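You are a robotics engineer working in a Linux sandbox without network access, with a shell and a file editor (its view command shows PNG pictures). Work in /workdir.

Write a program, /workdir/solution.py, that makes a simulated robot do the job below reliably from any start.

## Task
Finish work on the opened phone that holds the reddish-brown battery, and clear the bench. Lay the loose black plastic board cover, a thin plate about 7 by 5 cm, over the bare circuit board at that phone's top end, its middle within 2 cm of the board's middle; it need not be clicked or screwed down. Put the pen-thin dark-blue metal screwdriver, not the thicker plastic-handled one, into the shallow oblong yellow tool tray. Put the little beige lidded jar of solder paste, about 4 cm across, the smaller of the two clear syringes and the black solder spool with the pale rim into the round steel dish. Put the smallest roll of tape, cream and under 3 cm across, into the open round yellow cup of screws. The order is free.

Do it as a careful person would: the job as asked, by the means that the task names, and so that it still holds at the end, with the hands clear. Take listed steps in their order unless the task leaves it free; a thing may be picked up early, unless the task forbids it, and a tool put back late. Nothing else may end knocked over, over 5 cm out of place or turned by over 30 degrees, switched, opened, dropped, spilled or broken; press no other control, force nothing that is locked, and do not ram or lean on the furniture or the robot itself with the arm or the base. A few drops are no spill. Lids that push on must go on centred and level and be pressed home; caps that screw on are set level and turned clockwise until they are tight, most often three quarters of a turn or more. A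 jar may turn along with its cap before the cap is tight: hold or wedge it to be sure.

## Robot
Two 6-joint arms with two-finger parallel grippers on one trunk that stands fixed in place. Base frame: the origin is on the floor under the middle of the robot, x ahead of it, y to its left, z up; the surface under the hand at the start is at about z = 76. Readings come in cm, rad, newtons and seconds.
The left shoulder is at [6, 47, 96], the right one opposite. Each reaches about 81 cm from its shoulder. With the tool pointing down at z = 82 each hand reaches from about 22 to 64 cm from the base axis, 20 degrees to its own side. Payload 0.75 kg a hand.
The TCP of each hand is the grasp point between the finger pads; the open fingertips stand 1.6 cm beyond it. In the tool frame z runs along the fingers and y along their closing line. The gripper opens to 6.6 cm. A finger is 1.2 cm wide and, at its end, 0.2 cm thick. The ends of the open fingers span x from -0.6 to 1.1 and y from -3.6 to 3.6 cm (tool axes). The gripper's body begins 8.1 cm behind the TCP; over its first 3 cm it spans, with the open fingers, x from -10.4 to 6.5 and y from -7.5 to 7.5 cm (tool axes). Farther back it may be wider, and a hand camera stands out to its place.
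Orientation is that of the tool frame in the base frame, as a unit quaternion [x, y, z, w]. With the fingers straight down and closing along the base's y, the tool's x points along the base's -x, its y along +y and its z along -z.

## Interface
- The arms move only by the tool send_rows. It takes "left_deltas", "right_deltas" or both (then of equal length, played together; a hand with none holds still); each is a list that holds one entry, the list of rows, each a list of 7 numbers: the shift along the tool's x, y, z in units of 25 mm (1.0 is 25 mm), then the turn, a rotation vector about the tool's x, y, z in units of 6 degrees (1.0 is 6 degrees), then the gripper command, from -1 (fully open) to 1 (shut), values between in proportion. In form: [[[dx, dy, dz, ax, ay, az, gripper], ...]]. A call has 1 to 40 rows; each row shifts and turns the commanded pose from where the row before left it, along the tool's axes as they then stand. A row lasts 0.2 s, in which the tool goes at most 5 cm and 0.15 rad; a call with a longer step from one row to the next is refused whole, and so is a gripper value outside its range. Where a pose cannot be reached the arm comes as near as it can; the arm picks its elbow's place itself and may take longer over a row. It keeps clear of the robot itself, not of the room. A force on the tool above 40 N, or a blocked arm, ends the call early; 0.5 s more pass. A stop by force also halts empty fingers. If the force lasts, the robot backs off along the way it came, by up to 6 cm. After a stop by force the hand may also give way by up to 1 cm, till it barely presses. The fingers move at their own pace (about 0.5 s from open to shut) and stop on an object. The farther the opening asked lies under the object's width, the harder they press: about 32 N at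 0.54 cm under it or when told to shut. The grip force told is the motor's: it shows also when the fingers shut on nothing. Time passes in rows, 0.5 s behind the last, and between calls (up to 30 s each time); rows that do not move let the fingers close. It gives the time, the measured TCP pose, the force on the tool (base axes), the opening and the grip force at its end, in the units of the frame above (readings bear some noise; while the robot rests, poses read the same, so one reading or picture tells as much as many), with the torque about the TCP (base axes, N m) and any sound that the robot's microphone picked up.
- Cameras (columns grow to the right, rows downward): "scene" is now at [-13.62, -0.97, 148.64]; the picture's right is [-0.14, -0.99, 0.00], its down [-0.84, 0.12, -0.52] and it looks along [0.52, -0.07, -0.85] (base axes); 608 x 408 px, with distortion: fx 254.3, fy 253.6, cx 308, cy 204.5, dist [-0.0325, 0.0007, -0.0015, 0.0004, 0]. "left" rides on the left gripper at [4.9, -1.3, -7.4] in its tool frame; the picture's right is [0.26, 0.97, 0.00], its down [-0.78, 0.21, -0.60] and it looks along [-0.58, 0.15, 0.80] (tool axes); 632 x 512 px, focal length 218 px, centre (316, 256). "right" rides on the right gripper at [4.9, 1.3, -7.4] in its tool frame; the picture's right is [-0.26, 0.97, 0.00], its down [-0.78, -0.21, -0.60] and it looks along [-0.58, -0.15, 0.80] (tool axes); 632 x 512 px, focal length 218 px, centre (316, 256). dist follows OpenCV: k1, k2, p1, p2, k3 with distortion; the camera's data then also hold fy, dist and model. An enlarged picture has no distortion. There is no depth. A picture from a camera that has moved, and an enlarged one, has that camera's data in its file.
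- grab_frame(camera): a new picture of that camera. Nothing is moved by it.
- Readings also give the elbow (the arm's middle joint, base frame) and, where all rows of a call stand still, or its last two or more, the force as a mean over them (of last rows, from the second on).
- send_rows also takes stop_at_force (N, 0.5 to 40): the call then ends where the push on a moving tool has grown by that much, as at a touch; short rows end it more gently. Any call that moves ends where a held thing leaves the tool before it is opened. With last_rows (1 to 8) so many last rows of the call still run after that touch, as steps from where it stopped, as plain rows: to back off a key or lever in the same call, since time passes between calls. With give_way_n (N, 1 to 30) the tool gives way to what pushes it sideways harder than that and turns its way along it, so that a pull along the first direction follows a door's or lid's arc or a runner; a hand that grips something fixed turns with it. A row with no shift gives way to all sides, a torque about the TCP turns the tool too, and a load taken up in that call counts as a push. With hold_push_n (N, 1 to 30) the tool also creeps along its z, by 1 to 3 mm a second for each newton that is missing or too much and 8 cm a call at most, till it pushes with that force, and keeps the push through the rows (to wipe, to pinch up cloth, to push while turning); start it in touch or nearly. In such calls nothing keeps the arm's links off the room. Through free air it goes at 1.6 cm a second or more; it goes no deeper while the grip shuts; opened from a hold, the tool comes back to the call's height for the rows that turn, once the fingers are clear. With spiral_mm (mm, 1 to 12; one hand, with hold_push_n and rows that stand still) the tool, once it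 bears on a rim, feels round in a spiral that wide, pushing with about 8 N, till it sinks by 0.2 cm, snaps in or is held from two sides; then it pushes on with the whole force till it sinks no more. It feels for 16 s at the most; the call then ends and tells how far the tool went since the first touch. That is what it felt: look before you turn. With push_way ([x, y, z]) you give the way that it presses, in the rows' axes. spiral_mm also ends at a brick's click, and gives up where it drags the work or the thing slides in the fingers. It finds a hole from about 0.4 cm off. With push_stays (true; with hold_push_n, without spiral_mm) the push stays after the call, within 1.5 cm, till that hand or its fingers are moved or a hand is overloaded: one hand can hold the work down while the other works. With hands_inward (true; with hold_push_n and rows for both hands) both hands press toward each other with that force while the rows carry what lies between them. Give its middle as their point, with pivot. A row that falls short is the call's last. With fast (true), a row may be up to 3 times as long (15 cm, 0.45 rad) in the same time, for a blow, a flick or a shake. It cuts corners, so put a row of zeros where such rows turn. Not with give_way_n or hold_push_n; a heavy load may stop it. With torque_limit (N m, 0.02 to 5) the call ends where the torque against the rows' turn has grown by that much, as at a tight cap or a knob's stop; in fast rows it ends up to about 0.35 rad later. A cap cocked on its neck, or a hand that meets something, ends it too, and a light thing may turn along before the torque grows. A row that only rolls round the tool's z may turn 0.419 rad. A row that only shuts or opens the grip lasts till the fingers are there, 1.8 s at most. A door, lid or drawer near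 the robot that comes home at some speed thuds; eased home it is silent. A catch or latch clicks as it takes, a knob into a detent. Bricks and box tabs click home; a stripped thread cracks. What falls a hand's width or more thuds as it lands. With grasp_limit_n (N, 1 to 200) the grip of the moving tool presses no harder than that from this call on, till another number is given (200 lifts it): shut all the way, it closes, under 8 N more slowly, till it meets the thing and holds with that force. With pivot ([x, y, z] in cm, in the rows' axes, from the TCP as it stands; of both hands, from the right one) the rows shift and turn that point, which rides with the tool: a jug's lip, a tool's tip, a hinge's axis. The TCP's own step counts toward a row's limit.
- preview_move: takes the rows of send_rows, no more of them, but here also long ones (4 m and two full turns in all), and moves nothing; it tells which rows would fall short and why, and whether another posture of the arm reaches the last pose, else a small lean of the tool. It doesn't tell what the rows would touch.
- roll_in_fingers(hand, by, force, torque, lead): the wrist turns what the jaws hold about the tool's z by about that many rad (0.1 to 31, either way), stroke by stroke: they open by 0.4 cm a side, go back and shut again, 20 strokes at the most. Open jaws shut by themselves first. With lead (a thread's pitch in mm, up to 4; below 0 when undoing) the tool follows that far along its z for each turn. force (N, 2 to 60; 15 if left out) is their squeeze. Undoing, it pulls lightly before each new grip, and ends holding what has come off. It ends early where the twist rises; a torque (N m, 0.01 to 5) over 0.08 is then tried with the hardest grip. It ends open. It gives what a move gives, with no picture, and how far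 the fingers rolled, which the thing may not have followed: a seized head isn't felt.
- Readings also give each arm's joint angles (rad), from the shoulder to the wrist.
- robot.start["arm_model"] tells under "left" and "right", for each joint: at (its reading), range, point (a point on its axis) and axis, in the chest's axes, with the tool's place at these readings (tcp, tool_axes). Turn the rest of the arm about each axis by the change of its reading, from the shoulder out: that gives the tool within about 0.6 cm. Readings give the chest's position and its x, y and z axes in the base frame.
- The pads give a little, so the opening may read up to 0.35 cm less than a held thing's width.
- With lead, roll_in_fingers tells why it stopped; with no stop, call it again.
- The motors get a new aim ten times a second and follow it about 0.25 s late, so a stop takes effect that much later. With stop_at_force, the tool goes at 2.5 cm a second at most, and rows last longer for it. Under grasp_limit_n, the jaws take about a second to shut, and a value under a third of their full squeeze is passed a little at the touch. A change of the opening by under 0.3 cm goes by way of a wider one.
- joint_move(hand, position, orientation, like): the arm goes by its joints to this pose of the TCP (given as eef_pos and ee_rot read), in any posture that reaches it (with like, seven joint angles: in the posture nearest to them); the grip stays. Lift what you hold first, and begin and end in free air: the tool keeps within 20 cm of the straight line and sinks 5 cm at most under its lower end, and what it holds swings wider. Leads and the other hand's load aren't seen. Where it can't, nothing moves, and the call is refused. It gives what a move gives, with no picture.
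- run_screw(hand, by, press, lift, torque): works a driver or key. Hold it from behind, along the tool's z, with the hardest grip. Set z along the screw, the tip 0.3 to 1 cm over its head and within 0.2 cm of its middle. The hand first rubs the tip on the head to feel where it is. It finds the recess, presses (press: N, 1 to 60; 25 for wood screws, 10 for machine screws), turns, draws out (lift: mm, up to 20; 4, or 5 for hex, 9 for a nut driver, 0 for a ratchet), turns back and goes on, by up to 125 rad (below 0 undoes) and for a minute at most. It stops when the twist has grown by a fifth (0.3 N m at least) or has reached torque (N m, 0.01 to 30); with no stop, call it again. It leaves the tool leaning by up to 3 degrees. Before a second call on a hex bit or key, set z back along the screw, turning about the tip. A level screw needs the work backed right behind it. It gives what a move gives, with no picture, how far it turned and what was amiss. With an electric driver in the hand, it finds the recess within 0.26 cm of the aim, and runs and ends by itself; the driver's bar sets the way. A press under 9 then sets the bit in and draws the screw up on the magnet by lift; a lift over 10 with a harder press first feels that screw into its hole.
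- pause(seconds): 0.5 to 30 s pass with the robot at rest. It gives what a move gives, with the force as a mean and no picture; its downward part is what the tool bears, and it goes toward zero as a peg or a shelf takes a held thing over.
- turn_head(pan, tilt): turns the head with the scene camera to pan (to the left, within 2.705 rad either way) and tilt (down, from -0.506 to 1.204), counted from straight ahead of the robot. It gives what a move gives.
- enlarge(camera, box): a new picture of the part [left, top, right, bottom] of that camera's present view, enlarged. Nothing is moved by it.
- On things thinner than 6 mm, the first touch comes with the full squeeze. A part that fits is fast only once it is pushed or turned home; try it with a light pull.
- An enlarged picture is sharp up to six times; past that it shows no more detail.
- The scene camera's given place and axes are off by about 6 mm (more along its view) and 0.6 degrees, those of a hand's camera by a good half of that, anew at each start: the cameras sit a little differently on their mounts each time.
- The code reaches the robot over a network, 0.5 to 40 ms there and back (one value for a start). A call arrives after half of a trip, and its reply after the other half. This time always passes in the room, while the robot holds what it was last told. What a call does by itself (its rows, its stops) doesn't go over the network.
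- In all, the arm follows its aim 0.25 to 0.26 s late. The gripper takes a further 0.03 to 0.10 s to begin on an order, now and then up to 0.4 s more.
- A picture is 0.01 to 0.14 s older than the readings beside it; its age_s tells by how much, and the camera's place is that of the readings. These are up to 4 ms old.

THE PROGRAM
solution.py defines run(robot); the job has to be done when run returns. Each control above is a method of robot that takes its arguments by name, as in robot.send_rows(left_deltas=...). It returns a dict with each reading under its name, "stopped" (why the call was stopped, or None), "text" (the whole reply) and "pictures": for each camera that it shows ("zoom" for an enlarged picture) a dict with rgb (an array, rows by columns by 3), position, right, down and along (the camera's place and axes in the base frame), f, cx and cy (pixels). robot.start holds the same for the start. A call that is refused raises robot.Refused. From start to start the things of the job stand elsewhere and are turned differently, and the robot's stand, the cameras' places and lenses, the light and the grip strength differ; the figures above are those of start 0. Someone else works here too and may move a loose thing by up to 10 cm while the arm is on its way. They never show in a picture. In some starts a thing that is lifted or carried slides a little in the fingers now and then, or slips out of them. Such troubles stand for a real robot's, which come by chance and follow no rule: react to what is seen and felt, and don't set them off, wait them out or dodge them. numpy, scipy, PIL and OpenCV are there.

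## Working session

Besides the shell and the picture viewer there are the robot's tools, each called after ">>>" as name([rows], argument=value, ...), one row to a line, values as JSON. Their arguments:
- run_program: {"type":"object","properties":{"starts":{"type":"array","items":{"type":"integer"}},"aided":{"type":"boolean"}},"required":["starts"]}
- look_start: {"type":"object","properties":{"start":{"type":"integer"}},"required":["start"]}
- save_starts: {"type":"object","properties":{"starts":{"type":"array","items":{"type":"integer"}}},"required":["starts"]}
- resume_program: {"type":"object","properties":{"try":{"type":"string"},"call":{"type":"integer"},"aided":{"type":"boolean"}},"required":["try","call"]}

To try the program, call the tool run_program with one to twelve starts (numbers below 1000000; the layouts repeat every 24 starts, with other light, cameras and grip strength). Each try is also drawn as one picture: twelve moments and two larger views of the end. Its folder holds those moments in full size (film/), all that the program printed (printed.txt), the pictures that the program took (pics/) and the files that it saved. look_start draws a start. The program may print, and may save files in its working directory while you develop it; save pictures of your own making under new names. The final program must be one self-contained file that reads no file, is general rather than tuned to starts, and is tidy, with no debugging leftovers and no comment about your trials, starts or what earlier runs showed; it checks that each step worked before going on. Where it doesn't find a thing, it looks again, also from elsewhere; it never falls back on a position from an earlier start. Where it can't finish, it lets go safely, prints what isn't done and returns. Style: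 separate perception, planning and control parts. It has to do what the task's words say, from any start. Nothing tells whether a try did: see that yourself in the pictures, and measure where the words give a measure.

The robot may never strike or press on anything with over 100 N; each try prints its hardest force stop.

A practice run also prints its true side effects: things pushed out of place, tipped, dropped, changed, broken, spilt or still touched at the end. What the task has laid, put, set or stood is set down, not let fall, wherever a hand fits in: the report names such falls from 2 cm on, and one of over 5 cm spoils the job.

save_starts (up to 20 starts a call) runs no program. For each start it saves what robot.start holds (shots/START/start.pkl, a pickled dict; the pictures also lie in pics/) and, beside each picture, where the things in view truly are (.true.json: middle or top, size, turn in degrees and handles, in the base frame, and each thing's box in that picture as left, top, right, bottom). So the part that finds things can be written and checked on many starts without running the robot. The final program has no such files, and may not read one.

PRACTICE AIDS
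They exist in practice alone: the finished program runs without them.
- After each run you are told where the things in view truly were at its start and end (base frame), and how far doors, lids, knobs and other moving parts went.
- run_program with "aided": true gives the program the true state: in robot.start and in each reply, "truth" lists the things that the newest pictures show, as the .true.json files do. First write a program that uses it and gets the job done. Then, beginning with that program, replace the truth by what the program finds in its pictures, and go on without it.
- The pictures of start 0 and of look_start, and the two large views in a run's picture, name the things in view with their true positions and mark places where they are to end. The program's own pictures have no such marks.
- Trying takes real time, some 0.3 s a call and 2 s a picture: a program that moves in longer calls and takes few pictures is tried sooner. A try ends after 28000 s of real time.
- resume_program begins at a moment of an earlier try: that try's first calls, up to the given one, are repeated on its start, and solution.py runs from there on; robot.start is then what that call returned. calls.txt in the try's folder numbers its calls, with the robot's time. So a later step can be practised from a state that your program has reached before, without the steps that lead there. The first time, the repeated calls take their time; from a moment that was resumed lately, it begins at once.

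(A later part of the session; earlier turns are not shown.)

```bash
cd /workdir; cat src/a_head.py src/f_hand.py src/d_kinds.py
```

```text
"""Finish the opened phone and clear the repair bench with a two-armed robot.

The file has four parts:
  perception  head-camera stereo, finding things, fixing the hand's true pose by its camera
  planning    arm kinematics, clearance, choice of hand, grasp, place and way
  control     friction-compensated arm moves, guarded descents and the grippers
  job         the six pick-and-place steps, each checked and repeated where it failed

Lengths are in cm, angles in rad, poses are 4 x 4 matrices in the base frame.
"""
from contextlib import suppress
from copy import copy
from dataclasses import dataclass, replace
from functools import cached_property
from itertools import filterfalse, product

import cv2
import numpy as np
from scipy import ndimage
from scipy.optimize import least_squares
from scipy.spatial import KDTree
from scipy.spatial.transform import Rotation

BENCH_Z = 76.0
BENCH_MIDDLE, BENCH_HALF = (43.5, 0.0), (22.5, 32.0)   # the part that the hands can reach
UP = np.array([0.0, 0.0, 1.0])
HANDS = ("left", "right")
DOWN = np.diag([-1.0, 1.0, -1.0])   # the fingers point down and close along y


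class Trouble(Exception):
    """A step did not work out; it may be tried again."""


class Lost(Trouble):
    """No view shows a thing."""


# ======================================================================================
# Geometry
# ======================================================================================

def turn(vector):
    """Rotation matrix of a rotation vector."""
    return cv2.Rodrigues(np.asarray(vector, float))[0]


def turns(axis, angles):
    return Rotation.from_rotvec(np.multiply.outer(angles, axis)).as_matrix()


def turn_vector(rotation):
    return Rotation.from_matrix(rotation).as_rotvec()


def pose_of(position, rotation=None):
    """The pose, or the stack of poses, with that position and rotation."""
    rotation = np.eye(3) if rotation is None else rotation
    pose = np.zeros(np.broadcast_shapes(np.shape(position)[:-1], rotation.shape[:-2]) + (4, 4))
    pose[..., :3, :3], pose[..., :3, 3], pose[..., 3, 3] = rotation, position, 1
    return pose


def inverse(pose):
    rotation = pose[:3, :3].T
    return pose_of(-rotation @ pose[:3, 3], rotation)


def carry(pose, points):
    """Points of a frame, given in the frame that its pose is given in."""
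    return np.asarray(points, float) @ pose[:3, :3].T + pose[:3, 3]


def carry_all(poses, points):
    """The points under each of a stack of poses."""
    return points @ poses[:, :3, :3].transpose(0, 2, 1) + poses[:, None, :3, 3]


def shifted(pose, shift):
    return pose_of(pose[..., :3, 3] + shift, pose[..., :3, :3])


def pose_gap(start, end):
    """Distance and angle between two poses."""
    return (np.linalg.norm(end[:3, 3] - start[:3, 3]),
            np.linalg.norm(turn_vector(start[:3, :3].T @ end[:3, :3])))


def nearest_of(poses, pose):
    return np.argmin(np.linalg.norm(poses[:, :3, 3] - pose[:3, 3], axis=1))


def between(start, end, part):
    twist = turn_vector(start[:3, :3].T @ end[:3, :3])
    return pose_of(start[:3, 3] + part * (end[:3, 3] - start[:3, 3]),
                   start[:3, :3] @ turn(part * twist))


def line_of(start, end, stride=1.0):
    """Poses on the straight way from start to end; 1 cm counts as much as 0.04 rad."""
    distance, angle = pose_gap(start, end)
    count = int(max(distance, angle / 0.04) / stride) + 1
    return np.array([between(start, end, part) for part in np.linspace(0, 1, count + 1)])


def lines_through(*poses, stride=1.0):
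    lines = [line_of(start, end, stride)[1:] for start, end in zip(poses[:-1], poses[1:])]
    return np.concatenate([[poses[0]], *lines])


def unit(vectors):
    return vectors / np.linalg.norm(vectors, axis=-1, keepdims=True)


def heading(angle):
    return np.array([np.cos(angle), np.sin(angle), 0.0])


def wrapped(angle, period=2 * np.pi):
    return (angle + period / 2) % period - period / 2


# ======================================================================================
# Perception: the hand cameras
# ======================================================================================

# What a hand camera sees of the finger on the tool's +y side when the fingers are shut:
# up its outer edge to the tip, along the tip, and back down its inner edge.
FINGER_OUTLINE = np.array([[1.23, 1.46, -0.78], [0.93, -0.03, 1.40],
                           [-0.13, 0.02, 1.58], [-1.15, 0.29, -1.31]])


def finger_outlines(gap):
    one = FINGER_OUTLINE + [0, gap / 2, 0]
    return one, one * [1, -1, 1]


def calibrate_hand_camera(view, tool, gap):
    """The camera's true pose in the tool frame, from where its view shows the fingers."""
    mount = inverse(tool) @ view.pose
    edges = Edges(view.at(mount))
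    pieces = np.concatenate([pieces_of(outline, 0.08) for outline in finger_outlines(gap)])
    shift, _ = climb(lambda trials: edges.strength(pieces + trials[:, None, None]).mean(-1),
                     reach=[0.9, 0.9, 1.0], step=[0.09, 0.09, 0.125])
    return shifted(mount, -shift)


def without_fingers(view, gap):
    """A hand view, given in the tool frame, with the fingers and the gripper's rail masked."""
    free = view.free.copy()
    for outline in finger_outlines(gap):
        outer, apex, kink, inner = view.project(outline)
        corners = np.array([apex + 12 * (outer - apex), apex, kink, kink + 12 * (inner - kink)])
        cv2.fillPoly(free, [np.rint(corners).astype(np.int32)], 0)
    free[int(0.85 * len(free)):] = 0
    return replace(view, free=cv2.erode(free, np.ones((7, 7), np.uint8)))


def register(view, survey, sure):
    """The hand view at its camera's true pose in the survey's frame; None if it won't match.

    `sure` tells that the pose which the view comes with is already good to some millimetres.
    """
    above = view.position[2] - BENCH_Z
    half = np.clip(above, 10, 20)
    middle = view.position + 0.7 * half * view.pose[:3, 2]
    fine = max(0.055, above / 260)
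    passes = [(1.5 * fine, 9, 14, (6, 3, 1.5)), (fine, 4, 11, (1.5, 0.8, 0.5))]
    if not sure:
        passes.insert(0, (2.5 * fine, 24, 12, (30, 15, 8, 4, 2)))
    spread = np.array([1.0, 1.0, 1.0, 0.06, 0.06, 0.06])
    for step, reach, stride, scales in passes:
        grid = Grid(middle, (half + reach * step,) * 2, step)
        here, there = match_patches(survey.view, view, grid, 10, reach, stride, 0.5)
        heights = survey.seen_height(here)
        keep = heights < 2.5
        if keep.sum() < 20:
            return None
        bare = heights[keep] < 0.2
        points = survey.view.slide(here[keep], BENCH_Z + np.where(bare, 0, heights[keep]))
        pixels, trust = view.project(there[keep]), np.where(bare, 1, 0.4)[:, None]

        def misfit(error):
            return trust * (view.nudged(error).project(points) - pixels)

        error = robust_fit(misfit, spread, scales)
        agreeing = np.sum(np.linalg.norm(misfit(error), axis=1) < 0.8)
        view = view.nudged(error)
    register.info = (int(keep.sum()), int(bare.sum()), int(agreeing))
    return view if agreeing >= max(20, 0.3 * keep.sum()) else None


class Glance:
    """What a hand view at its true pose tells; `whole` also shows the thing in the fingers."""

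    def __init__(self, view, whole, survey):
        self.view, self.whole, self.survey = view, whole, survey
        centre = view.position + 8 * view.pose[:3, 2]
        grid = Grid(centre, (14, 14), 0.2)
        (own, seen), (surveyed, covered) = view.top_view(grid), survey.view.top_view(grid)
        both = seen & covered
        gain = survey.gain * darker_third((own, both)) / darker_third((surveyed, both))
        self.finder = Finder([view], gain, centre, (18, 18))

    def confirm(self, thing, reach=0.45):
        """The thing set on its edges, if it still shows near that place; else None."""
        seen = self.finder.snap(thing, reach)
        return seen if seen.score >= thing.kind.least_edges else None

    def find(self, kind):
        return next(iter(self.finder.find(kind, self.survey.level_under)), None)


# ======================================================================================
# Perception: what the things look like
# ======================================================================================

CHARCOAL = Colour((64, 57, 53), 0.45, 0.11)
BLACK = Colour((32, 26, 22), 0.75, 0.35)
DARK = Colour((52, 48, 44), 0.65, 0.25)
GREY = Colour((165, 148, 138), 0.45, 0.12)
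STEEL = Colour((165, 152, 140), 0.55, 0.13)
CREAM = Colour((225, 200, 172), 0.42, 0.16)
WHITE = Colour((245, 230, 205), 0.35, 0.16)
BEIGE = Colour((180, 150, 115), 0.35, 0.15)
GREEN = Colour((130, 150, 118), 0.45, 0.16)
RED_BROWN = Colour((172, 106, 70), 0.3, 0.16)
DARK_BLUE = Colour((24, 46, 112), 0.5, 0.4)
YELLOW = Colour((178, 120, 45), 0.4, 0.22)
OLIVE = Colour((146, 108, 42), 0.4, 0.22)


def ring(inner, outer):
    return lambda x, y: (np.hypot(x, y) >= inner) & (np.hypot(x, y) <= outer)


def strip(back, front, right, left):
    return lambda x, y: (x >= back) & (x <= front) & (y >= right) & (y <= left)


def bars(back, front, inner, outer):
    """The area from `back` to `front` along x that lies `inner` to `outer` off the x axis."""
    return lambda x, y: (x >= back) & (x <= front) & (np.abs(y) >= inner) & (np.abs(y) <= outer)


def border(half_length, half_width, breadth):
    return lambda x, y: np.abs(np.maximum(np.abs(x) - half_length, np.abs(y) - half_width)
                               + breadth / 2) <= breadth / 2


def circle(radius, z):
    angles = np.linspace(0, 2 * np.pi, int(24 + 8 * radius))
    return pieces_of([radius * heading(angle) + z * UP for angle in angles], 1.0)


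def oblong(back, front, half_width, z, corner=0.3):
    return pieces_of([(x, y, z) for x, y in [
        (back + corner, half_width), (front - corner, half_width), (front, half_width - corner),
        (front, corner - half_width), (front - corner, -half_width), (back + corner, -half_width),
        (back, corner - half_width), (back, half_width - corner), (back + corner, half_width)]], 0.4)


def profile(*corners):
    """Both flanks of a rod, from (x, radius) corners."""
    flank = pieces_of([(x, radius, 0) for x, radius in corners], 0.2)
    return np.concatenate([flank, flank * [1, -1, 1]])


@dataclass(frozen=True, eq=False)
class Kind:
    """A kind of thing in its own frame: x along it, z up from its underside or a rod's axis."""
    name: str
    face: float              # height of the face that shows from above
    paint: tuple             # (area, colour, weight); under 0 where the face lacks the colour
    lines: tuple             # the edges that show
    period: float = 0.0      # the least turn that leaves it the same; 0 if it is round
    radius: float = 0.0      # of a rod that lies on its side; 0 for all else
    least: float = 0.2       # the lowest score of a true sighting
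    least_edges: float = 0.3   # the same for its edges alone, in a hand's view

    @cached_property
    def outline(self):
        return np.concatenate(self.lines)

    @cached_property
    def reach(self):
        return np.linalg.norm(self.outline[..., :2], axis=-1).max()

    @cached_property
    def bounds(self):
        return self.outline.min((0, 1)), self.outline.max((0, 1))

    def rise(self, pitch):
        """How high the origin lies over the level that the thing rests on."""
        low, high = self.bounds
        return self.radius + max(-low[0] * np.sin(pitch), -high[0] * np.sin(pitch))


COVER = Kind(
    "board cover", 0.2, least=0.36, least_edges=0.33, period=np.pi,
    paint=((strip(-3.3, 3.3, -2.0, 2.0), CHARCOAL, 1), (strip(-3.3, 3.3, 2.0, 2.35), CHARCOAL, 1),
           (strip(-3.3, 3.3, -2.35, -2.0), CHARCOAL, 1), (border(4.1, 3.1, 0.4), CHARCOAL, -0.5)),
    lines=(oblong(-3.45, 3.45, 2.47, 0.2),))
SCREWDRIVER = Kind(
    "screwdriver", 0.0, least=0.42, least_edges=0.48, period=2 * np.pi, radius=0.5,
    paint=((bars(0.9, 4.6, 0, 0.3), DARK_BLUE, 1), (bars(-2.2, 0.3, 0, 0.25), DARK_BLUE, 1),
           (bars(-2.5, 5.0, 0.8, 1.2), DARK_BLUE, -1), (bars(5.0, 5.8, 0, 0.4), DARK_BLUE, -0.5),
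           (bars(-3.8, -2.8, 0, 0.4), DARK_BLUE, -0.5), (bars(-1.1, -0.8, 0, 0.4), DARK_BLUE, -0.2)),
    lines=(profile((5.3, 0), (5.0, 0.48), (3.0, 0.48), (0.9, 0.38), (0.4, 0.45), (-1.4, 0.47),
                   (-2.0, 0.25), (-2.5, 0.2), (-2.5, 0)), profile((4.82, 0), (4.8, 0.4))))
SYRINGE = Kind(
    "small syringe", 0.0, least=0.47, least_edges=0.48, period=2 * np.pi, radius=0.5,
    paint=((bars(-2.0, 0.3, 0.2, 0.4), GREY, 1), (bars(0.9, 2.3, 0, 0.35), GREY, 1),
           (bars(-1.6, 2.3, 0.7, 1.0), GREY, -1), (bars(-2.3, -1.9, 0.5, 0.75), GREY, 0.5),
           (bars(-3.3, -2.6, 0.6, 1.0), GREY, -0.5), (bars(-1.8, 0.3, 0, 0.1), WHITE, 0.5)),
    lines=(profile((3.3, 0.1), (2.8, 0.12), (2.4, 0.48), (-1.85, 0.48), (-1.9, 0.82), (-2.25, 0.82),
                   (-2.3, 0.15), (-2.6, 0.15), (-2.65, 0.42), (-2.95, 0.35), (-3.05, 0)),))
TAPE = Kind(
    "small tape roll", 1.1, least=0.5, least_edges=0.5,
    paint=((ring(1.1, 1.32), CREAM, 1), (ring(0, 0.95), CREAM, -1), (ring(1.6, 1.9), CREAM, -0.3)),
    lines=(circle(1.33, 1.1), circle(1.08, 1.1)))
SPOOL = Kind(
    "solder spool", 2.3, least=0.4, least_edges=0.45,
    paint=((ring(1.52, 1.9), CREAM, 1), (ring(0, 1.35), BLACK, 1)),
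    lines=(circle(1.95, 2.3), circle(1.48, 2.3)))
JAR = Kind(
    "solder paste jar", 2.9, least=0.3, least_edges=0.42,
    paint=((ring(0, 1.05), WHITE, 1), (ring(1.13, 1.27), GREEN, 0.5), (ring(1.37, 1.58), BEIGE, 1),
           (ring(1.9, 2.3), WHITE, -0.3)),
    lines=(circle(1.62, 2.85), circle(1.3, 2.9), circle(1.13, 2.9)))
PHONE = Kind(
    "opened phone", 0.7, least=0.3, least_edges=0.3, period=2 * np.pi,
    paint=((bars(-5.4, -3.7, 0, 2.9), RED_BROWN, 1), (bars(1.3, 2.3, 0, 2.9), RED_BROWN, 1),
           (bars(-2.9, 0.4, 0, 2.2), WHITE, 0.5), (bars(3.0, 7.6, 0, 3.2), DARK, 1),
           (bars(-7.7, -6.0, 0, 3.2), DARK, 1)),
    lines=(oblong(-8.15, 8.15, 3.75, 0.75, 0.6), oblong(-5.65, 2.45, 3.15, 0.7, 0.1)))
TRAY = Kind(
    "tool tray", 1.4, least=0.3, least_edges=0.43, period=np.pi,
    paint=((border(5.1, 4.1, 0.45), YELLOW, 1), (border(6.2, 5.2, 0.5), YELLOW, -0.5)),
    lines=(oblong(-5.1, 5.1, 4.13, 1.4, 0.45), oblong(-4.78, 4.78, 3.78, 1.4)))
DISH = Kind(
    "steel dish", 3.5, least=0.28, least_edges=0.33,
    paint=((ring(0, 4.8), STEEL, 1), (ring(4.0, 4.8), STEEL, 1), (ring(5.3, 6.0), STEEL, -1)),
    lines=(circle(5.0, 3.5),))
CUP = Kind(
    "screw cup", 1.7, least=0.12, least_edges=0.24,
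    paint=((ring(0, 3.1), OLIVE, 1), (ring(2.4, 3.1), OLIVE, 1), (ring(3.6, 4.2), OLIVE, -1)),
    lines=(circle(3.25, 3.4), circle(2.95, 0.0)))

DESTINATIONS = (PHONE, TRAY, DISH, CUP)
FLOORS = {DISH: 0.15, CUP: 0.5}   # how high the floors of the deep vessels lie
```

```bash
cd /workdir; cat src/b_views.py src/c_edges.py
```

```text
# ======================================================================================
# Perception: pictures, top views and stereo
# ======================================================================================

class Grid:
    """A level raster. Its rows run along the heading `angle`, its columns to the left."""

    def __init__(self, centre, half_size, step, angle=0.0):
        self.step = step
        self.shape = tuple(2 * int(round(half / step)) + 1 for half in half_size)
        axes = step * np.column_stack([heading(angle + np.pi / 2)[:2], heading(angle)[:2]])
        middle = (np.array(self.shape[::-1]) - 1) / 2
        self.matrix = np.eye(3)
        self.matrix[:2, :2] = axes
        self.matrix[:2, 2] = np.asarray(centre[:2]) - axes @ middle

    def points(self, cells, z=BENCH_Z):
        """Base-frame points of (column, row) cells."""
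        flat = np.asarray(cells, float) @ self.matrix[:2, :2].T + self.matrix[:2, 2]
        return np.concatenate([flat, np.broadcast_to(z, flat.shape[:-1])[..., None]], -1)

    def cells(self, points):
        back = np.linalg.inv(self.matrix)
        return np.asarray(points)[..., :2] @ back[:2, :2].T + back[:2, 2]

    def all_points(self, z=BENCH_Z):
        return self.points(np.moveaxis(np.indices(self.shape)[::-1], 0, -1), z)

    def sample(self, layer, points):
        """The layer's values in the cells nearest to the points."""
        cells = np.rint(self.cells(points)).astype(int)
        return layer[np.clip(cells[..., 1], 0, self.shape[0] - 1),
                     np.clip(cells[..., 0], 0, self.shape[1] - 1)]


@dataclass(frozen=True, eq=False)
class View:
    """A picture with its pinhole camera; `free` marks the pixels that show the room."""
    rgb: np.ndarray
    lens: np.ndarray
    pose: np.ndarray
    free: np.ndarray

    @classmethod
    def of(cls, picture):
        lens = np.array([[picture["f"], 0, picture["cx"] - 0.5],
                         [0, picture["f"], picture["cy"] - 0.5], [0, 0, 1]])
        axes = np.column_stack([picture[name] for name in ("right", "down", "along")])
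        pose = pose_of(picture["position"], Rotation.from_matrix(axes).as_matrix())
        rgb = np.ascontiguousarray(picture["rgb"], np.uint8)
        return cls(rgb, lens, pose, np.full(rgb.shape[:2], 255, np.uint8))

    @classmethod
    def mosaic(cls, tiles):
        """One view out of enlargements that were taken from the same place."""
        focal = min(tile.lens[0, 0] for tile in tiles)
        lens = np.diag([focal, focal, 1.0])
        corners = np.vstack([
            np.array([[0, 0, 1], [*tile.free.shape[::-1], 1]]) @ (lens @ np.linalg.inv(tile.lens)).T
            for tile in tiles])[:, :2]
        lens[:2, 2] = -corners.min(0)
        size = tuple(np.ptp(corners, axis=0).astype(int))
        rgb, free = np.zeros((size[1], size[0], 3), np.uint8), np.zeros(size[::-1], np.uint8)
        for tile in tiles:
            warp = (lens @ tile.pose[:3, :3].T @ tiles[0].pose[:3, :3] @ np.linalg.inv(tile.lens))
            inside = cv2.warpPerspective(tile.free, warp, size)
            inside = cv2.erode(inside, np.ones((5, 5), np.uint8)) == 255
            rgb[inside] = cv2.warpPerspective(tile.rgb, warp, size, flags=cv2.INTER_CUBIC)[inside]
            free[inside] = 255
        return cls(rgb, lens, tiles[0].pose, free)

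    @property
    def position(self):
        return self.pose[:3, 3]

    def at(self, pose):
        return replace(self, pose=pose)

    def nudged(self, step):
        return self.at(self.pose @ pose_of(step[:3], turn(step[3:])))

    def project(self, points):
        local = carry(inverse(self.pose), points) @ self.lens.T
        return local[..., :2] / np.maximum(local[..., 2:], 1e-3)

    def shows(self, points):
        columns, rows = np.rint(self.project(points)).astype(int).T
        height, width = self.free.shape
        inside = (columns >= 0) & (columns < width) & (rows >= 0) & (rows < height)
        return inside & (self.free[rows * inside, columns * inside] > 0)

    def without(self, points):
        """The view with the body masked that the points span."""
        free = self.free.copy()
        cv2.fillConvexPoly(free, cv2.convexHull(np.rint(self.project(points)).astype(np.int32)), 0)
        return replace(self, free=free)

    def rays(self, pixels):
        local = (np.asarray(pixels, float) - self.lens[:2, 2]) / self.lens[0, 0]
        return np.concatenate([local, np.ones_like(local[..., :1])], -1) @ self.pose[:3, :3].T

    def hit(self, pixels, z=BENCH_Z):
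        """Where the pixels' rays meet the level z."""
        rays = self.rays(pixels)
        return self.position + rays * ((z - self.position[2]) / rays[..., 2])[..., None]

    def slide(self, points, z):
        """The points, moved along their lines of sight to the level z."""
        rays = np.asarray(points) - self.position
        return self.position + rays * ((z - self.position[2]) / rays[..., 2])[..., None]

    def top_view(self, grid, z=BENCH_Z):
        """The picture laid on the level z, and the cells that it covers."""
        lift = np.vstack([grid.matrix[:2], [0, 0, z]]) - np.outer(self.position, [0, 0, 1])
        warp = self.lens @ self.pose[:3, :3].T @ lift
        rows, columns = grid.shape
        middle = grid.points([columns / 2, rows / 2], z)
        scale = grid.step * self.lens[0, 0] / np.linalg.norm(middle - self.position)
        rgb = cv2.GaussianBlur(self.rgb, (0, 0), 0.35 * scale) if scale > 1.5 else self.rgb
        flags = cv2.INTER_LINEAR | cv2.WARP_INVERSE_MAP
        seen = cv2.warpPerspective(self.free, warp, (columns, rows), flags=flags) == 255
        seen &= warp[2, 0] * np.arange(columns) + warp[2, 1] * np.arange(rows)[:, None] > -warp[2, 2]
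        return cv2.warpPerspective(rgb, warp, (columns, rows), flags=flags), seen


def texture(rgb, fine=0.7, coarse=4.0):
    """The picture's detail, freed of its light and shade and evened in contrast."""
    grey = np.log(cv2.cvtColor(rgb, cv2.COLOR_RGB2GRAY).astype(np.float32) + 12)
    detail = cv2.GaussianBlur(grey, (0, 0), fine) - cv2.GaussianBlur(grey, (0, 0), coarse)
    return detail / np.sqrt(cv2.GaussianBlur(detail * detail, (0, 0), coarse) + 0.02 ** 2)


def peak_of(scores):
    """(column, row) of the highest score, to a fraction of a cell; None on the border."""
    column, row = cv2.minMaxLoc(scores)[3]
    if not (0 < row < scores.shape[0] - 1 and 0 < column < scores.shape[1] - 1):
        return None
    near = scores[row - 1:row + 2, column - 1:column + 2].astype(float)
    slope = np.array([near[1, 2] - near[1, 0], near[2, 1] - near[0, 1]]) / 2
    mixed = (near[2, 2] + near[0, 0] - near[0, 2] - near[2, 0]) / 4
    bend = np.array([[near[1, 0] + near[1, 2] - 2 * near[1, 1], mixed],
                     [mixed, near[0, 1] + near[2, 1] - 2 * near[1, 1]]])
    if np.linalg.eigvalsh(bend)[1] > -1e-6:
        return None
    return np.array([column, row]) - np.clip(np.linalg.solve(bend, slope), -1, 1)


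def match_patches(first, second, grid, half, reach, stride, least=0.55):
    """Bench-level points where two views show the same patch of texture."""
    (one, seen_one), (other, seen_other) = first.top_view(grid), second.top_view(grid)
    one, other = texture(one), texture(other)
    window = np.ones((2 * half + 1, 2 * half + 1), np.uint8)
    usable = cv2.erode((seen_one & seen_other).astype(np.uint8), window)
    usable &= cv2.cornerMinEigenVal(one, 2 * half + 1) > 0.004
    edge = half + reach
    pairs = []
    for row in range(edge, grid.shape[0] - edge, stride):
        for column in range(edge, grid.shape[1] - edge, stride):
            if not usable[row, column]:
                continue
            scores = cv2.matchTemplate(
                other[row - edge:row + edge + 1, column - edge:column + edge + 1],
                one[row - half:row + half + 1, column - half:column + half + 1],
                cv2.TM_CCOEFF_NORMED)
            peak = peak_of(scores) if scores.max() > least else None
            if peak is not None:
                pairs.append([(column, row), peak + (column - reach, row - reach)])
    points = grid.points(np.reshape(pairs, (-1, 2, 2)))
    return points[:, 0], points[:, 1]


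def robust_fit(misfit, spread, scales, start=None, below=1.0):
    """Parameters near zero (within `spread`) that make most rows of misfit() small.

    Rows larger than the scale count ever less; negative entries may be `below` times as large.
    """
    guess = np.zeros(len(spread)) if start is None else start.copy()
    for scale in scales:
        for _ in range(3):
            errors = misfit(guess)
            slopes = np.stack([(misfit(guess + step) - errors).ravel()
                               for step in np.diag(spread) * 1e-3], 1) * 1e3
            size = np.sum(np.where(errors < 0, errors / below, errors) ** 2, 1) / scale ** 2
            weights = np.repeat((1 + size) ** -2 / scale ** 2, errors.shape[1])
            normal = slopes.T @ (slopes * weights[:, None]) + np.eye(len(spread))
            pull = slopes.T @ (weights * errors.ravel()) + guess / spread
            guess = guess - spread * np.linalg.solve(normal, pull)
    return guess


def pair_misfit(left, right, pixels_left, pixels_right):
    """How far matched rays miss each other on the bench: across and along the baseline."""
    gap = right.hit(pixels_right) - left.hit(pixels_left)
    along = unit(left.position - right.position)
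    return gap @ np.column_stack([np.cross(UP, along), along])


def calibrate_head(pairs):
    """The head camera's error on its mount, as a step along its own axes.

    Each pair of views is from one tilt and two pans, and there are two tilts. A pair's rays must
    meet, and for the bare bench they must meet at its level; much lies above that, nothing below.
    """
    spread, error = np.array([0.5, 0.5, 0.9, 0.007, 0.007, 0.007]), np.zeros(6)
    for step, reach, stride, scales in ((0.16, 14, 12, (0.5, 0.2, 0.1, 0.05)),
                                        (0.07, 5, 16, (0.05, 0.03, 0.02, 0.02))):
        grid, matches = Grid(BENCH_MIDDLE, BENCH_HALF, step), []
        for pair in pairs:
            left, right = (view.nudged(error) for view in pair)
            here, there = match_patches(left, right, grid, 9, reach, stride)
            matches.append((left.project(here), right.project(there)))
        if sum(len(pixels) for pixels, _ in matches) < 200:
            raise Trouble("the head camera's views of the bench do not match")

        def misfit(trial):
            return np.concatenate([pair_misfit(left.nudged(trial), right.nudged(trial), *pixels)
                                   for (left, right), pixels in zip(pairs, matches)])

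        error = robust_fit(misfit, spread, scales, error, below=np.array([1.0, 3.0]))
    return error


def disparities(left, right, least, count):
    """By how many columns each pixel lies further left in the right picture; NaN if unsure.

    Each picture is given as its pixels and the mask of those that show something.
    """
    margin = count + max(least, 0)
    pictures = [np.pad(np.clip(128 + 45 * texture(rgb, 0.6, 6.0), 0, 255).astype(np.uint8),
                       ((0, 0), (margin, 8))) for rgb, _ in (left, right)]
    matcher = cv2.StereoSGBM_create(
        minDisparity=least, numDisparities=count, blockSize=5, P1=400, P2=3200, disp12MaxDiff=1,
        preFilterCap=63, uniquenessRatio=12, speckleWindowSize=120, speckleRange=1)
    shift = (matcher.compute(*pictures)[:, margin:-8] / 16).astype(np.float32)
    seen_left, seen_right = (cv2.erode(seen.astype(np.uint8), np.ones((17, 17), np.uint8))
                             for _, seen in (left, right))
    sure = (shift >= least) & (seen_left > 0)
    one, other = texture(left[0]), texture(right[0])
    rows, columns = np.indices(shift.shape, np.float32)

    def mean(layer):
        return cv2.GaussianBlur(layer, (0, 0), 2.5)

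    slope = cv2.Sobel(one, cv2.CV_32F, 1, 0, scale=1 / 8)
    for _ in range(2):
        moved = cv2.remap(other, columns - shift, rows, cv2.INTER_CUBIC)
        aim = shift * slope * slope + (moved - one) * slope
        better = mean(aim * sure) / (mean(slope * slope * sure) + 1e-6)
        shift = np.where(np.abs(better - shift) < 0.7, better, shift)
    moved = cv2.remap(other, columns - shift, rows, cv2.INTER_CUBIC)
    sure &= cv2.remap(seen_right, columns - shift, rows, cv2.INTER_NEAREST) > 0
    sure &= mean(one * moved) > 0.7 * np.sqrt(mean(one * one) * mean(moved * moved))
    sure &= mean(slope * slope) > 0.004
    return np.where(sure, shift, np.nan)


def bench_heights(left, right, grid, highest=22.0):
    """Height over the bench of what each cell of the left top view shows; NaN if unsure.

    The grid's columns must run along the line from the right camera to the left one.
    """
    base, above = np.linalg.norm(left.position - right.position), left.position[2] - BENCH_Z
    count = 16 * int(np.ceil((base * highest / (above - highest) / grid.step + 4) / 16))
    mirrored = [[np.ascontiguousarray(layer[:, ::-1]) for layer in view.top_view(grid)]
                for view in (left, right)]
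    shift = disparities(*mirrored, -3, count)[:, ::-1] * grid.step
    return above * shift / (base + shift)


def room_points(left, right, focal=560.0, nearest=35.0, farthest=140.0):
    """The points of the room that two views agree on."""
    base = np.linalg.norm(right.position - left.position)
    across = unit(right.position - left.position)
    down = unit(np.cross(left.pose[:3, 2] + right.pose[:3, 2], across))
    axes = np.column_stack([across, down, np.cross(across, down)])
    size = int(1.7 * focal), int(1.5 * focal)
    lens = np.array([[focal, 0, size[0] / 2], [0, focal, size[1] / 2], [0, 0, 1]])
    pictures = []
    for view in (left, right):
        warp = lens @ axes.T @ view.pose[:3, :3] @ np.linalg.inv(view.lens)
        pictures.append((cv2.warpPerspective(view.rgb, warp, size),
                         cv2.warpPerspective(view.free, warp, size) == 255))
    least = int(focal * base / farthest)
    shift = disparities(*pictures, least, 16 * int((focal * base / nearest - least) / 16 + 1))
    rows, columns = np.nonzero(np.isfinite(shift))
    rays = np.column_stack([columns, rows, np.ones(len(rows))]) @ (axes @ np.linalg.inv(lens)).T
    return left.position + rays * (focal * base / shift[rows, columns])[:, None]


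def without_strays(points, cell, least):
    """The points that have at least so many others in the cells round them."""
    cells = np.floor((points - points.min(0)) / cell).astype(int)
    counts = np.zeros(cells.max(0) + 1, np.float32)
    np.add.at(counts, tuple(cells.T), 1)
    near = 27 * ndimage.uniform_filter(counts, 3, mode="constant")
    return points[(near[tuple(cells.T)] >= least) & (counts[tuple(cells.T)] >= least / 10)]


# ======================================================================================
# Perception: colours and edges
# ======================================================================================

# The darker third of the bench's wood, in the light that all colours below are given for.
WOOD = np.array([72.0, 54.0, 37.0])


def darker_third(top_view):
    rgb, seen = top_view
    return np.maximum(np.percentile(rgb[seen], 30, axis=0), 1)


def shade_and_hue(rgb):
    red, green, blue = np.moveaxis(np.log(np.asarray(rgb, np.float32) + 10), -1, 0)
    return np.stack([(red + green + blue) / 3, red - green, blue - green], -1)


@dataclass(frozen=True)
class Colour:
    """A colour, with how far its brightness and its hue may stray (as log ratios)."""
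    rgb: tuple
    shade_spread: float
    hue_spread: float

    def likeness(self, shades, gain):
        """How well (0 to 1) pixels fit, in a camera whose channels have that gain and clip."""
        off = shades - shade_and_hue(np.minimum(gain * self.rgb, 255))
        off /= np.float32([self.shade_spread, self.hue_spread, self.hue_spread])
        return 1 / (1 + np.sum(off * off, -1) ** 2)


class Edges:
    """Scores lines in space by the colour steps that a view shows across them."""

    def __init__(self, view, blur=0.9):
        self.view = view
        smooth = cv2.GaussianBlur(np.sqrt(view.rgb.astype(np.float32) + 4), (0, 0), blur)
        free = (view.free > 0)[..., None]
        self.steps = [cv2.Sobel(smooth, cv2.CV_32F, *order, scale=blur / 8) * free
                      for order in ((1, 0), (0, 1))]

    def strength(self, pieces):
        """Edge strength (0 to 1) of short pieces, given as (trials, count, 2 ends, 3)."""
        ends = self.view.project(pieces).astype(np.float32)
        middle, along = ends.mean(-2), ends[..., 1, :] - ends[..., 0, :]
        along /= np.linalg.norm(along, axis=-1, keepdims=True) + 1e-9
        right, down = (cv2.remap(step, middle, None, cv2.INTER_LINEAR) for step in self.steps)
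        across = np.linalg.norm(right * along[..., 1:] - down * along[..., :1], axis=-1)
        lengthwise = np.linalg.norm(right * along[..., :1] + down * along[..., 1:], axis=-1)
        clean = np.maximum(across - lengthwise, 0)
        return clean / (clean + 0.5)


def pieces_of(corners, spacing=0.25):
    """A line through the corners, cut into short pieces."""
    cut = []
    for start, end in zip(corners[:-1], corners[1:]):
        count = int(np.ceil(np.linalg.norm(np.subtract(end, start)) / spacing))
        points = np.linspace(start, end, count + 1)
        cut.append(np.stack([points[:-1], points[1:]], 1))
    return np.concatenate(cut)


def climb(score, reach, step, rounds=4):
    """The parameters within `reach` of zero with the best score: a raster, then finer ones."""
    best, reach, step = np.zeros(len(reach)), np.array(reach, float), np.array(step, float)
    for _ in range(rounds):
        axes = [np.arange(-count, count + 1) * by for count, by in zip(np.rint(reach / step), step)]
        trials = best + np.stack(np.meshgrid(*axes, indexing="ij"), -1).reshape(-1, len(best))
        parts = np.array_split(trials, len(trials) // 500 + 1)
        scores = np.concatenate([score(part) for part in parts])
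        best = trials[np.argmax(scores)]
        reach, step = np.minimum(reach, step / 2), step / 2
    return best, scores.max()
```

```bash
cd /workdir; cat src/e_find.py; cat t22.py; cat t27.py; ls runs
```

```text
# ======================================================================================
# Perception: finding things
# ======================================================================================

@dataclass(frozen=True, eq=False)
class Thing:
    """A thing where it was seen."""
    kind: Kind
    position: np.ndarray
    yaw: float = 0.0
    pitch: float = 0.0
    score: float = 0.0

    @classmethod
    def at(cls, kind, pose):
        along = pose[:3, 0]
        pitch = np.arcsin(along[2]) if kind.radius else 0.0
        return cls(kind, pose[:3, 3], np.arctan2(along[1], along[0]), pitch)

    @property
    def pose(self):
        return pose_of(self.position, turn(self.yaw * UP) @ turn([0, -self.pitch, 0]))

    @property
    def level(self):
        """The z of what it rests on."""
        return self.position[2] - self.kind.rise(self.pitch)

    def is_near(self, other, within):
        return self.kind is other.kind and np.linalg.norm(self.position - other.position) < within

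    def outside(self, points):
        """How far points lie outside the thing, seen from above; under 0 within it."""
        local = ((points - self.position) @ turn(self.yaw * UP))[..., :2]
        if not self.kind.period:
            return np.linalg.norm(local, axis=-1) - self.kind.reach
        low, high = self.kind.bounds
        return np.maximum(low[:2] - local, local - high[:2]).max(-1)

    def changed(self, change):
        """The thing shifted by change[:3], turned by change[3] and pitched up by change[4]."""
        return replace(self, position=self.position + change[:3], yaw=self.yaw + change[3],
                       pitch=self.pitch + change[4])

    def outlines(self, changes, eye):
        """The thing's edges, as they show from the eye, after each of the changes."""
        positions = self.position + changes[:, :3]
        yaws, pitches = self.yaw + changes[:, 3], self.pitch + changes[:, 4]
        along = np.column_stack([np.cos(yaws) * np.cos(pitches), np.sin(yaws) * np.cos(pitches),
                                 np.sin(pitches)])
        across = unit(np.cross(eye - positions if self.kind.radius else UP, along))
        axes = np.stack([along, across, np.cross(along, across)], 1)
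        corners = self.kind.outline.reshape(-1, 3) @ axes + positions[:, None]
        return corners.reshape(len(changes), -1, 2, 3)


class Finder:
    """Finds things in views of one moment: by colour in the first view, then by edges."""

    def __init__(self, views, gain, centre, half_size):
        self.view, self.gain = views[0], gain
        self.edges = [Edges(view) for view in views]
        self.centre, self.half_size = centre, half_size

    def find(self, kind, level_under):
        """The sightings of that kind of thing, the best one first."""
        sightings = []
        for rough in self.by_colour(kind):
            thing = self.laid(rough, level_under(rough))
            thing = self.snap(thing, 0.3 + 0.12 * min(kind.reach, 5.0))
            if kind.radius:
                thing = self.snap(self.pitched(thing), 0.15)
            sightings.append(replace(thing, score=thing.score * rough.score))
        self.info = sightings
        return sorted((thing for thing in sightings if thing.score >= kind.least),
                      key=lambda thing: -thing.score)

    def by_colour(self, kind):
        """The few places and turns at which the first view has the kind's colours."""
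        grid = Grid(self.centre, self.half_size, 0.07 + 0.015 * kind.reach)
        height = BENCH_Z + kind.radius + kind.face
        rgb, seen = self.view.top_view(grid, height)
        shades = shade_and_hue(rgb)
        likeness = {colour: np.where(seen, colour.likeness(shades, self.gain), np.float32(0.4))
                    for _, colour, _ in kind.paint}
        offsets = Grid((0, 0), [kind.reach + 1.2] * 2, grid.step).all_points(0.0)
        best, yaws = np.full(grid.shape, -np.inf, np.float32), np.zeros(grid.shape)
        for yaw in np.arange(0, kind.period or 0.1, np.radians(10)):
            x, y = offsets @ heading(yaw), offsets @ heading(yaw + np.pi / 2)
            fit = 0
            for area, colour, weight in kind.paint:
                inside = area(x, y).astype(np.float32)
                part = cv2.filter2D(likeness[colour], -1, inside / inside.sum(),
                                    borderType=cv2.BORDER_CONSTANT)
                fit = fit + abs(weight) * np.log(0.03 + (part if weight > 0 else 1 - part))
            yaws[fit > best] = yaw
            best = np.maximum(best, fit)
        best = np.exp(best / sum(abs(weight) for _, _, weight in kind.paint))
        peaks = best == cv2.dilate(best, np.ones((2 * int(1.0 / grid.step) + 1,) * 2, np.uint8))
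        rows, columns = np.nonzero(peaks & (best > max(0.4, 0.7 * best.max())))
        order = np.argsort(-best[rows, columns])[:5]
        return [Thing(kind, grid.points((column, row), height - kind.face), yaws[row, column],
                      score=best[row, column]) for row, column in zip(rows[order], columns[order])]

    def laid(self, thing, level):
        """The thing, moved along the line of sight till it rests on the level."""
        face = thing.position + thing.kind.face * UP
        moved = self.view.slide(face, face[2] + level - thing.level)
        return replace(thing, position=thing.position + moved - face)

    def strength(self, thing, changes):
        edges = self.edges[0]
        return edges.strength(thing.outlines(changes, edges.view.position)).mean(-1)

    def support(self, thing):
        """How well (0 to 1) the views show each part of the thing's outline that isn't masked."""
        strengths, shown = 0, True
        for edges in self.edges:
            pieces = thing.outlines(np.zeros((1, 5)), edges.view.position)
            strengths = strengths + edges.strength(pieces)[0] / len(self.edges)
            shown = shown & edges.view.shows(pieces[0].mean(1))
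        if shown.mean() < 0.25:
            return 0.0
        parts = [part.mean() for part in np.array_split(strengths[shown], 10)]
        return np.exp(np.mean(np.log(np.add(parts, 0.02))))

    def snap(self, thing, reach):
        """The thing, moved on its level by up to `reach` onto its edges, and scored by them."""
        def changes(trials):
            return np.insert(trials, [2, 3], 0, axis=1)

        twist = min(0.1, reach / 3) if thing.kind.period else 0.0
        best, _ = climb(lambda trials: self.strength(thing, changes(trials)),
                        [reach, reach, twist], [0.14, 0.14, 0.22 / thing.kind.reach])
        thing = thing.changed(changes(best[None])[0])
        return replace(thing, score=self.support(thing))

    def pitched(self, rod):
        """A level rod with one end raised as far as its length in the picture calls for."""
        sight = rod.position - self.view.position
        sight /= sight[2]

        def changes(trials):
            rises = np.array([rod.kind.rise(pitch) - rod.kind.radius for pitch in trials[:, 1]])
            shifts = np.outer(rises, sight) + np.outer(trials[:, 0], heading(rod.yaw))
            sideways = sight @ heading(rod.yaw + np.pi / 2) * np.tan(trials[:, 1])
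            return np.column_stack([shifts, np.arcsin(np.clip(sideways, -1, 1)), trials[:, 1]])

        best, _ = climb(lambda trials: self.strength(rod, changes(trials)) - 0.1 * np.abs(trials[:, 1]),
                        [0.75, 0.4], [0.15, 0.08])
        return rod.changed(changes(best[None])[0])


class Survey:
    """What two calibrated views of the head camera tell of the bench."""

    def __init__(self, left, right, first=None):
        self.view, self.first = left, first or self
        base = left.position - right.position
        self.grid = Grid(BENCH_MIDDLE, BENCH_HALF, 0.06, np.arctan2(-base[0], base[1]))
        self.heights = bench_heights(left, right, self.grid)
        heights, spots = self.heights[::2, ::2], self.grid.all_points()[::2, ::2]
        known = heights > -0.6
        self.points = without_strays(
            left.slide(spots[known], BENCH_Z + np.maximum(heights[known], 0)), 0.3, 14)
        self.gain = darker_third(left.top_view(Grid(BENCH_MIDDLE, (20, 28), 0.2))) / WOOD
        self.finder = Finder((left, right), self.gain, BENCH_MIDDLE, BENCH_HALF)
        self.things = {}

    def seen_height(self, points):
        """Height over the bench of what hides these points of it from the head."""
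        return self.grid.sample(self.heights, points)

    def find(self, kind):
        """The best sighting of that kind of thing, or None."""
        if kind not in self.things:
            sightings = self.finder.find(kind, self.level_under)
            self.things[kind] = next(filterfalse(self.is_lookalike, sightings), None)
        return self.things[kind]

    def is_lookalike(self, thing):
        """Whether it lay there already when the first survey showed the true thing elsewhere."""
        true = None if self.first is self else self.first.find(thing.kind)
        if true is None or true.is_near(thing, 1.0):
            return False
        grid = Grid(thing.position, [thing.kind.reach + 1] * 2, 0.1)
        inside = thing.outside(grid.all_points()) < 0.2
        z = thing.position[2] + thing.kind.face
        now, then = (texture(survey.view.top_view(grid, z)[0], 1.5, 8.0)[inside]
                     for survey in (self, self.first))
        return np.corrcoef(now, then)[0, 1] > 0.8

    def vessels(self):
        """The bare vessels, in whose walls and floors stereo can't be trusted."""
        return [vessel for vessel in map(self.find, FLOORS) if vessel is not None]

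    def level_under(self, thing):
        """The z of the surface round the thing."""
        if thing.kind in DESTINATIONS:
            return BENCH_Z
        for vessel in self.vessels():
            if vessel.outside(thing.position) < 0:
                return vessel.level + FLOORS[vessel.kind]
        phone = self.find(PHONE)
        if phone is not None and phone.outside(thing.position) < -1.0:
            return phone.level + PHONE.face
        band = self.points[np.abs(thing.outside(self.points) - 0.8) < 0.4, 2]
        level = np.median(band) if len(band) > 20 else BENCH_Z
        return level if level > BENCH_Z + 0.4 else BENCH_Z

    def points_without(self, things):
        """The stereo points above the bench whose lines of sight pass clear of the things."""
        points = self.points[self.points[:, 2] > BENCH_Z + 0.4]
        for thing in things:
            top = carry(thing.pose, thing.kind.outline)[..., 2].max() + thing.kind.radius
            for z in np.linspace(thing.level, top, 4):
                points = points[thing.outside(self.view.slide(points, z)) > 0.5]
        return without_strays(points, 0.3, 24)


from t16 import *
from t19 import explain
for s in map(int,sys.argv[1:]):
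    b,P=setup(s); sv=Survey(*[View(*v) for v in b]); rb=Rb(); rb.start=pickle.load(open(f'runs/010_start{s}/start.pkl','rb'))
    arms=[Arm(rb,h) for h in HANDS]
    pl=Planner(sv,P); print('start',s); placed=[]
    for k,d in TARGETS.items():
        th,tg=sv.find(k),sv.find(d); t=time.time(); con=[o for o in placed if tg.outside(o.position)<0]
        try: p=pl.plan(arms,th,tg,con,[])
        except Trouble as e: print(e); continue
        placed.append(Thing.at(k,p.put.thing)); m=p.arm.model
        print(k.name,p.arm.name,'(%.2f %.2f) %.1fs'%(p.pick.cost,p.put.cost,time.time()-t),'pick',describe(p.pick.tool),'put',describe(p.put.tool),(inverse(tg.pose)@p.put.thing)[:3,3].round(1),is_placed(th,tg),is_placed(placed[-1],tg),
              pl.free_way(m,park_pose(p.arm),shifted(p.pick.tool,5*UP))[1],pl.free_way(m,shifted(p.put.tool,5*UP),park_pose(p.arm))[1])
from st import *
class Rb: pass
ims=[]
for a in sys.argv[1:]:
    run,hand=a.split(':'); L,s=store(run); rb=Rb(); rb.start=s; arm=Arm(rb,hand); cam=HandCamera(rb,arm)
    v=View.of(s['pictures'][hand]).at(cam.mount); im=cv2.resize(show(v.rgb,.5)[200:440,110:520],None,fx=1.8,fy=1.8)
    for o in finger_outlines(arm.gap): cv2.polylines(im,[np.rint((v.project(o)+.5-[110,200])*1.8-.5).astype(np.int32)],False,(0,255,0))
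    print(a,(cam.mount[:3,3]-cam.given_mount[:3,3]).round(2),arm.gap); ims.append(im)
cv2.imwrite('v/a.png',np.vstack([np.hstack(ims[i:i+2]) for i in range(0,len(ims),2)]))
003_start3
004_start1
005_start1
005_start6
006_start1
007_start2
007_start4
008_start2
009_start0
009_start15
009_start3
009_start7
010_start11
010_start13
010_start2
010_start23
010_start27
010_start31
010_start35
010_start8
011_start0
012_start0
012_start1
012_start2
013_start0
013_start1
013_start2
013_start3
```

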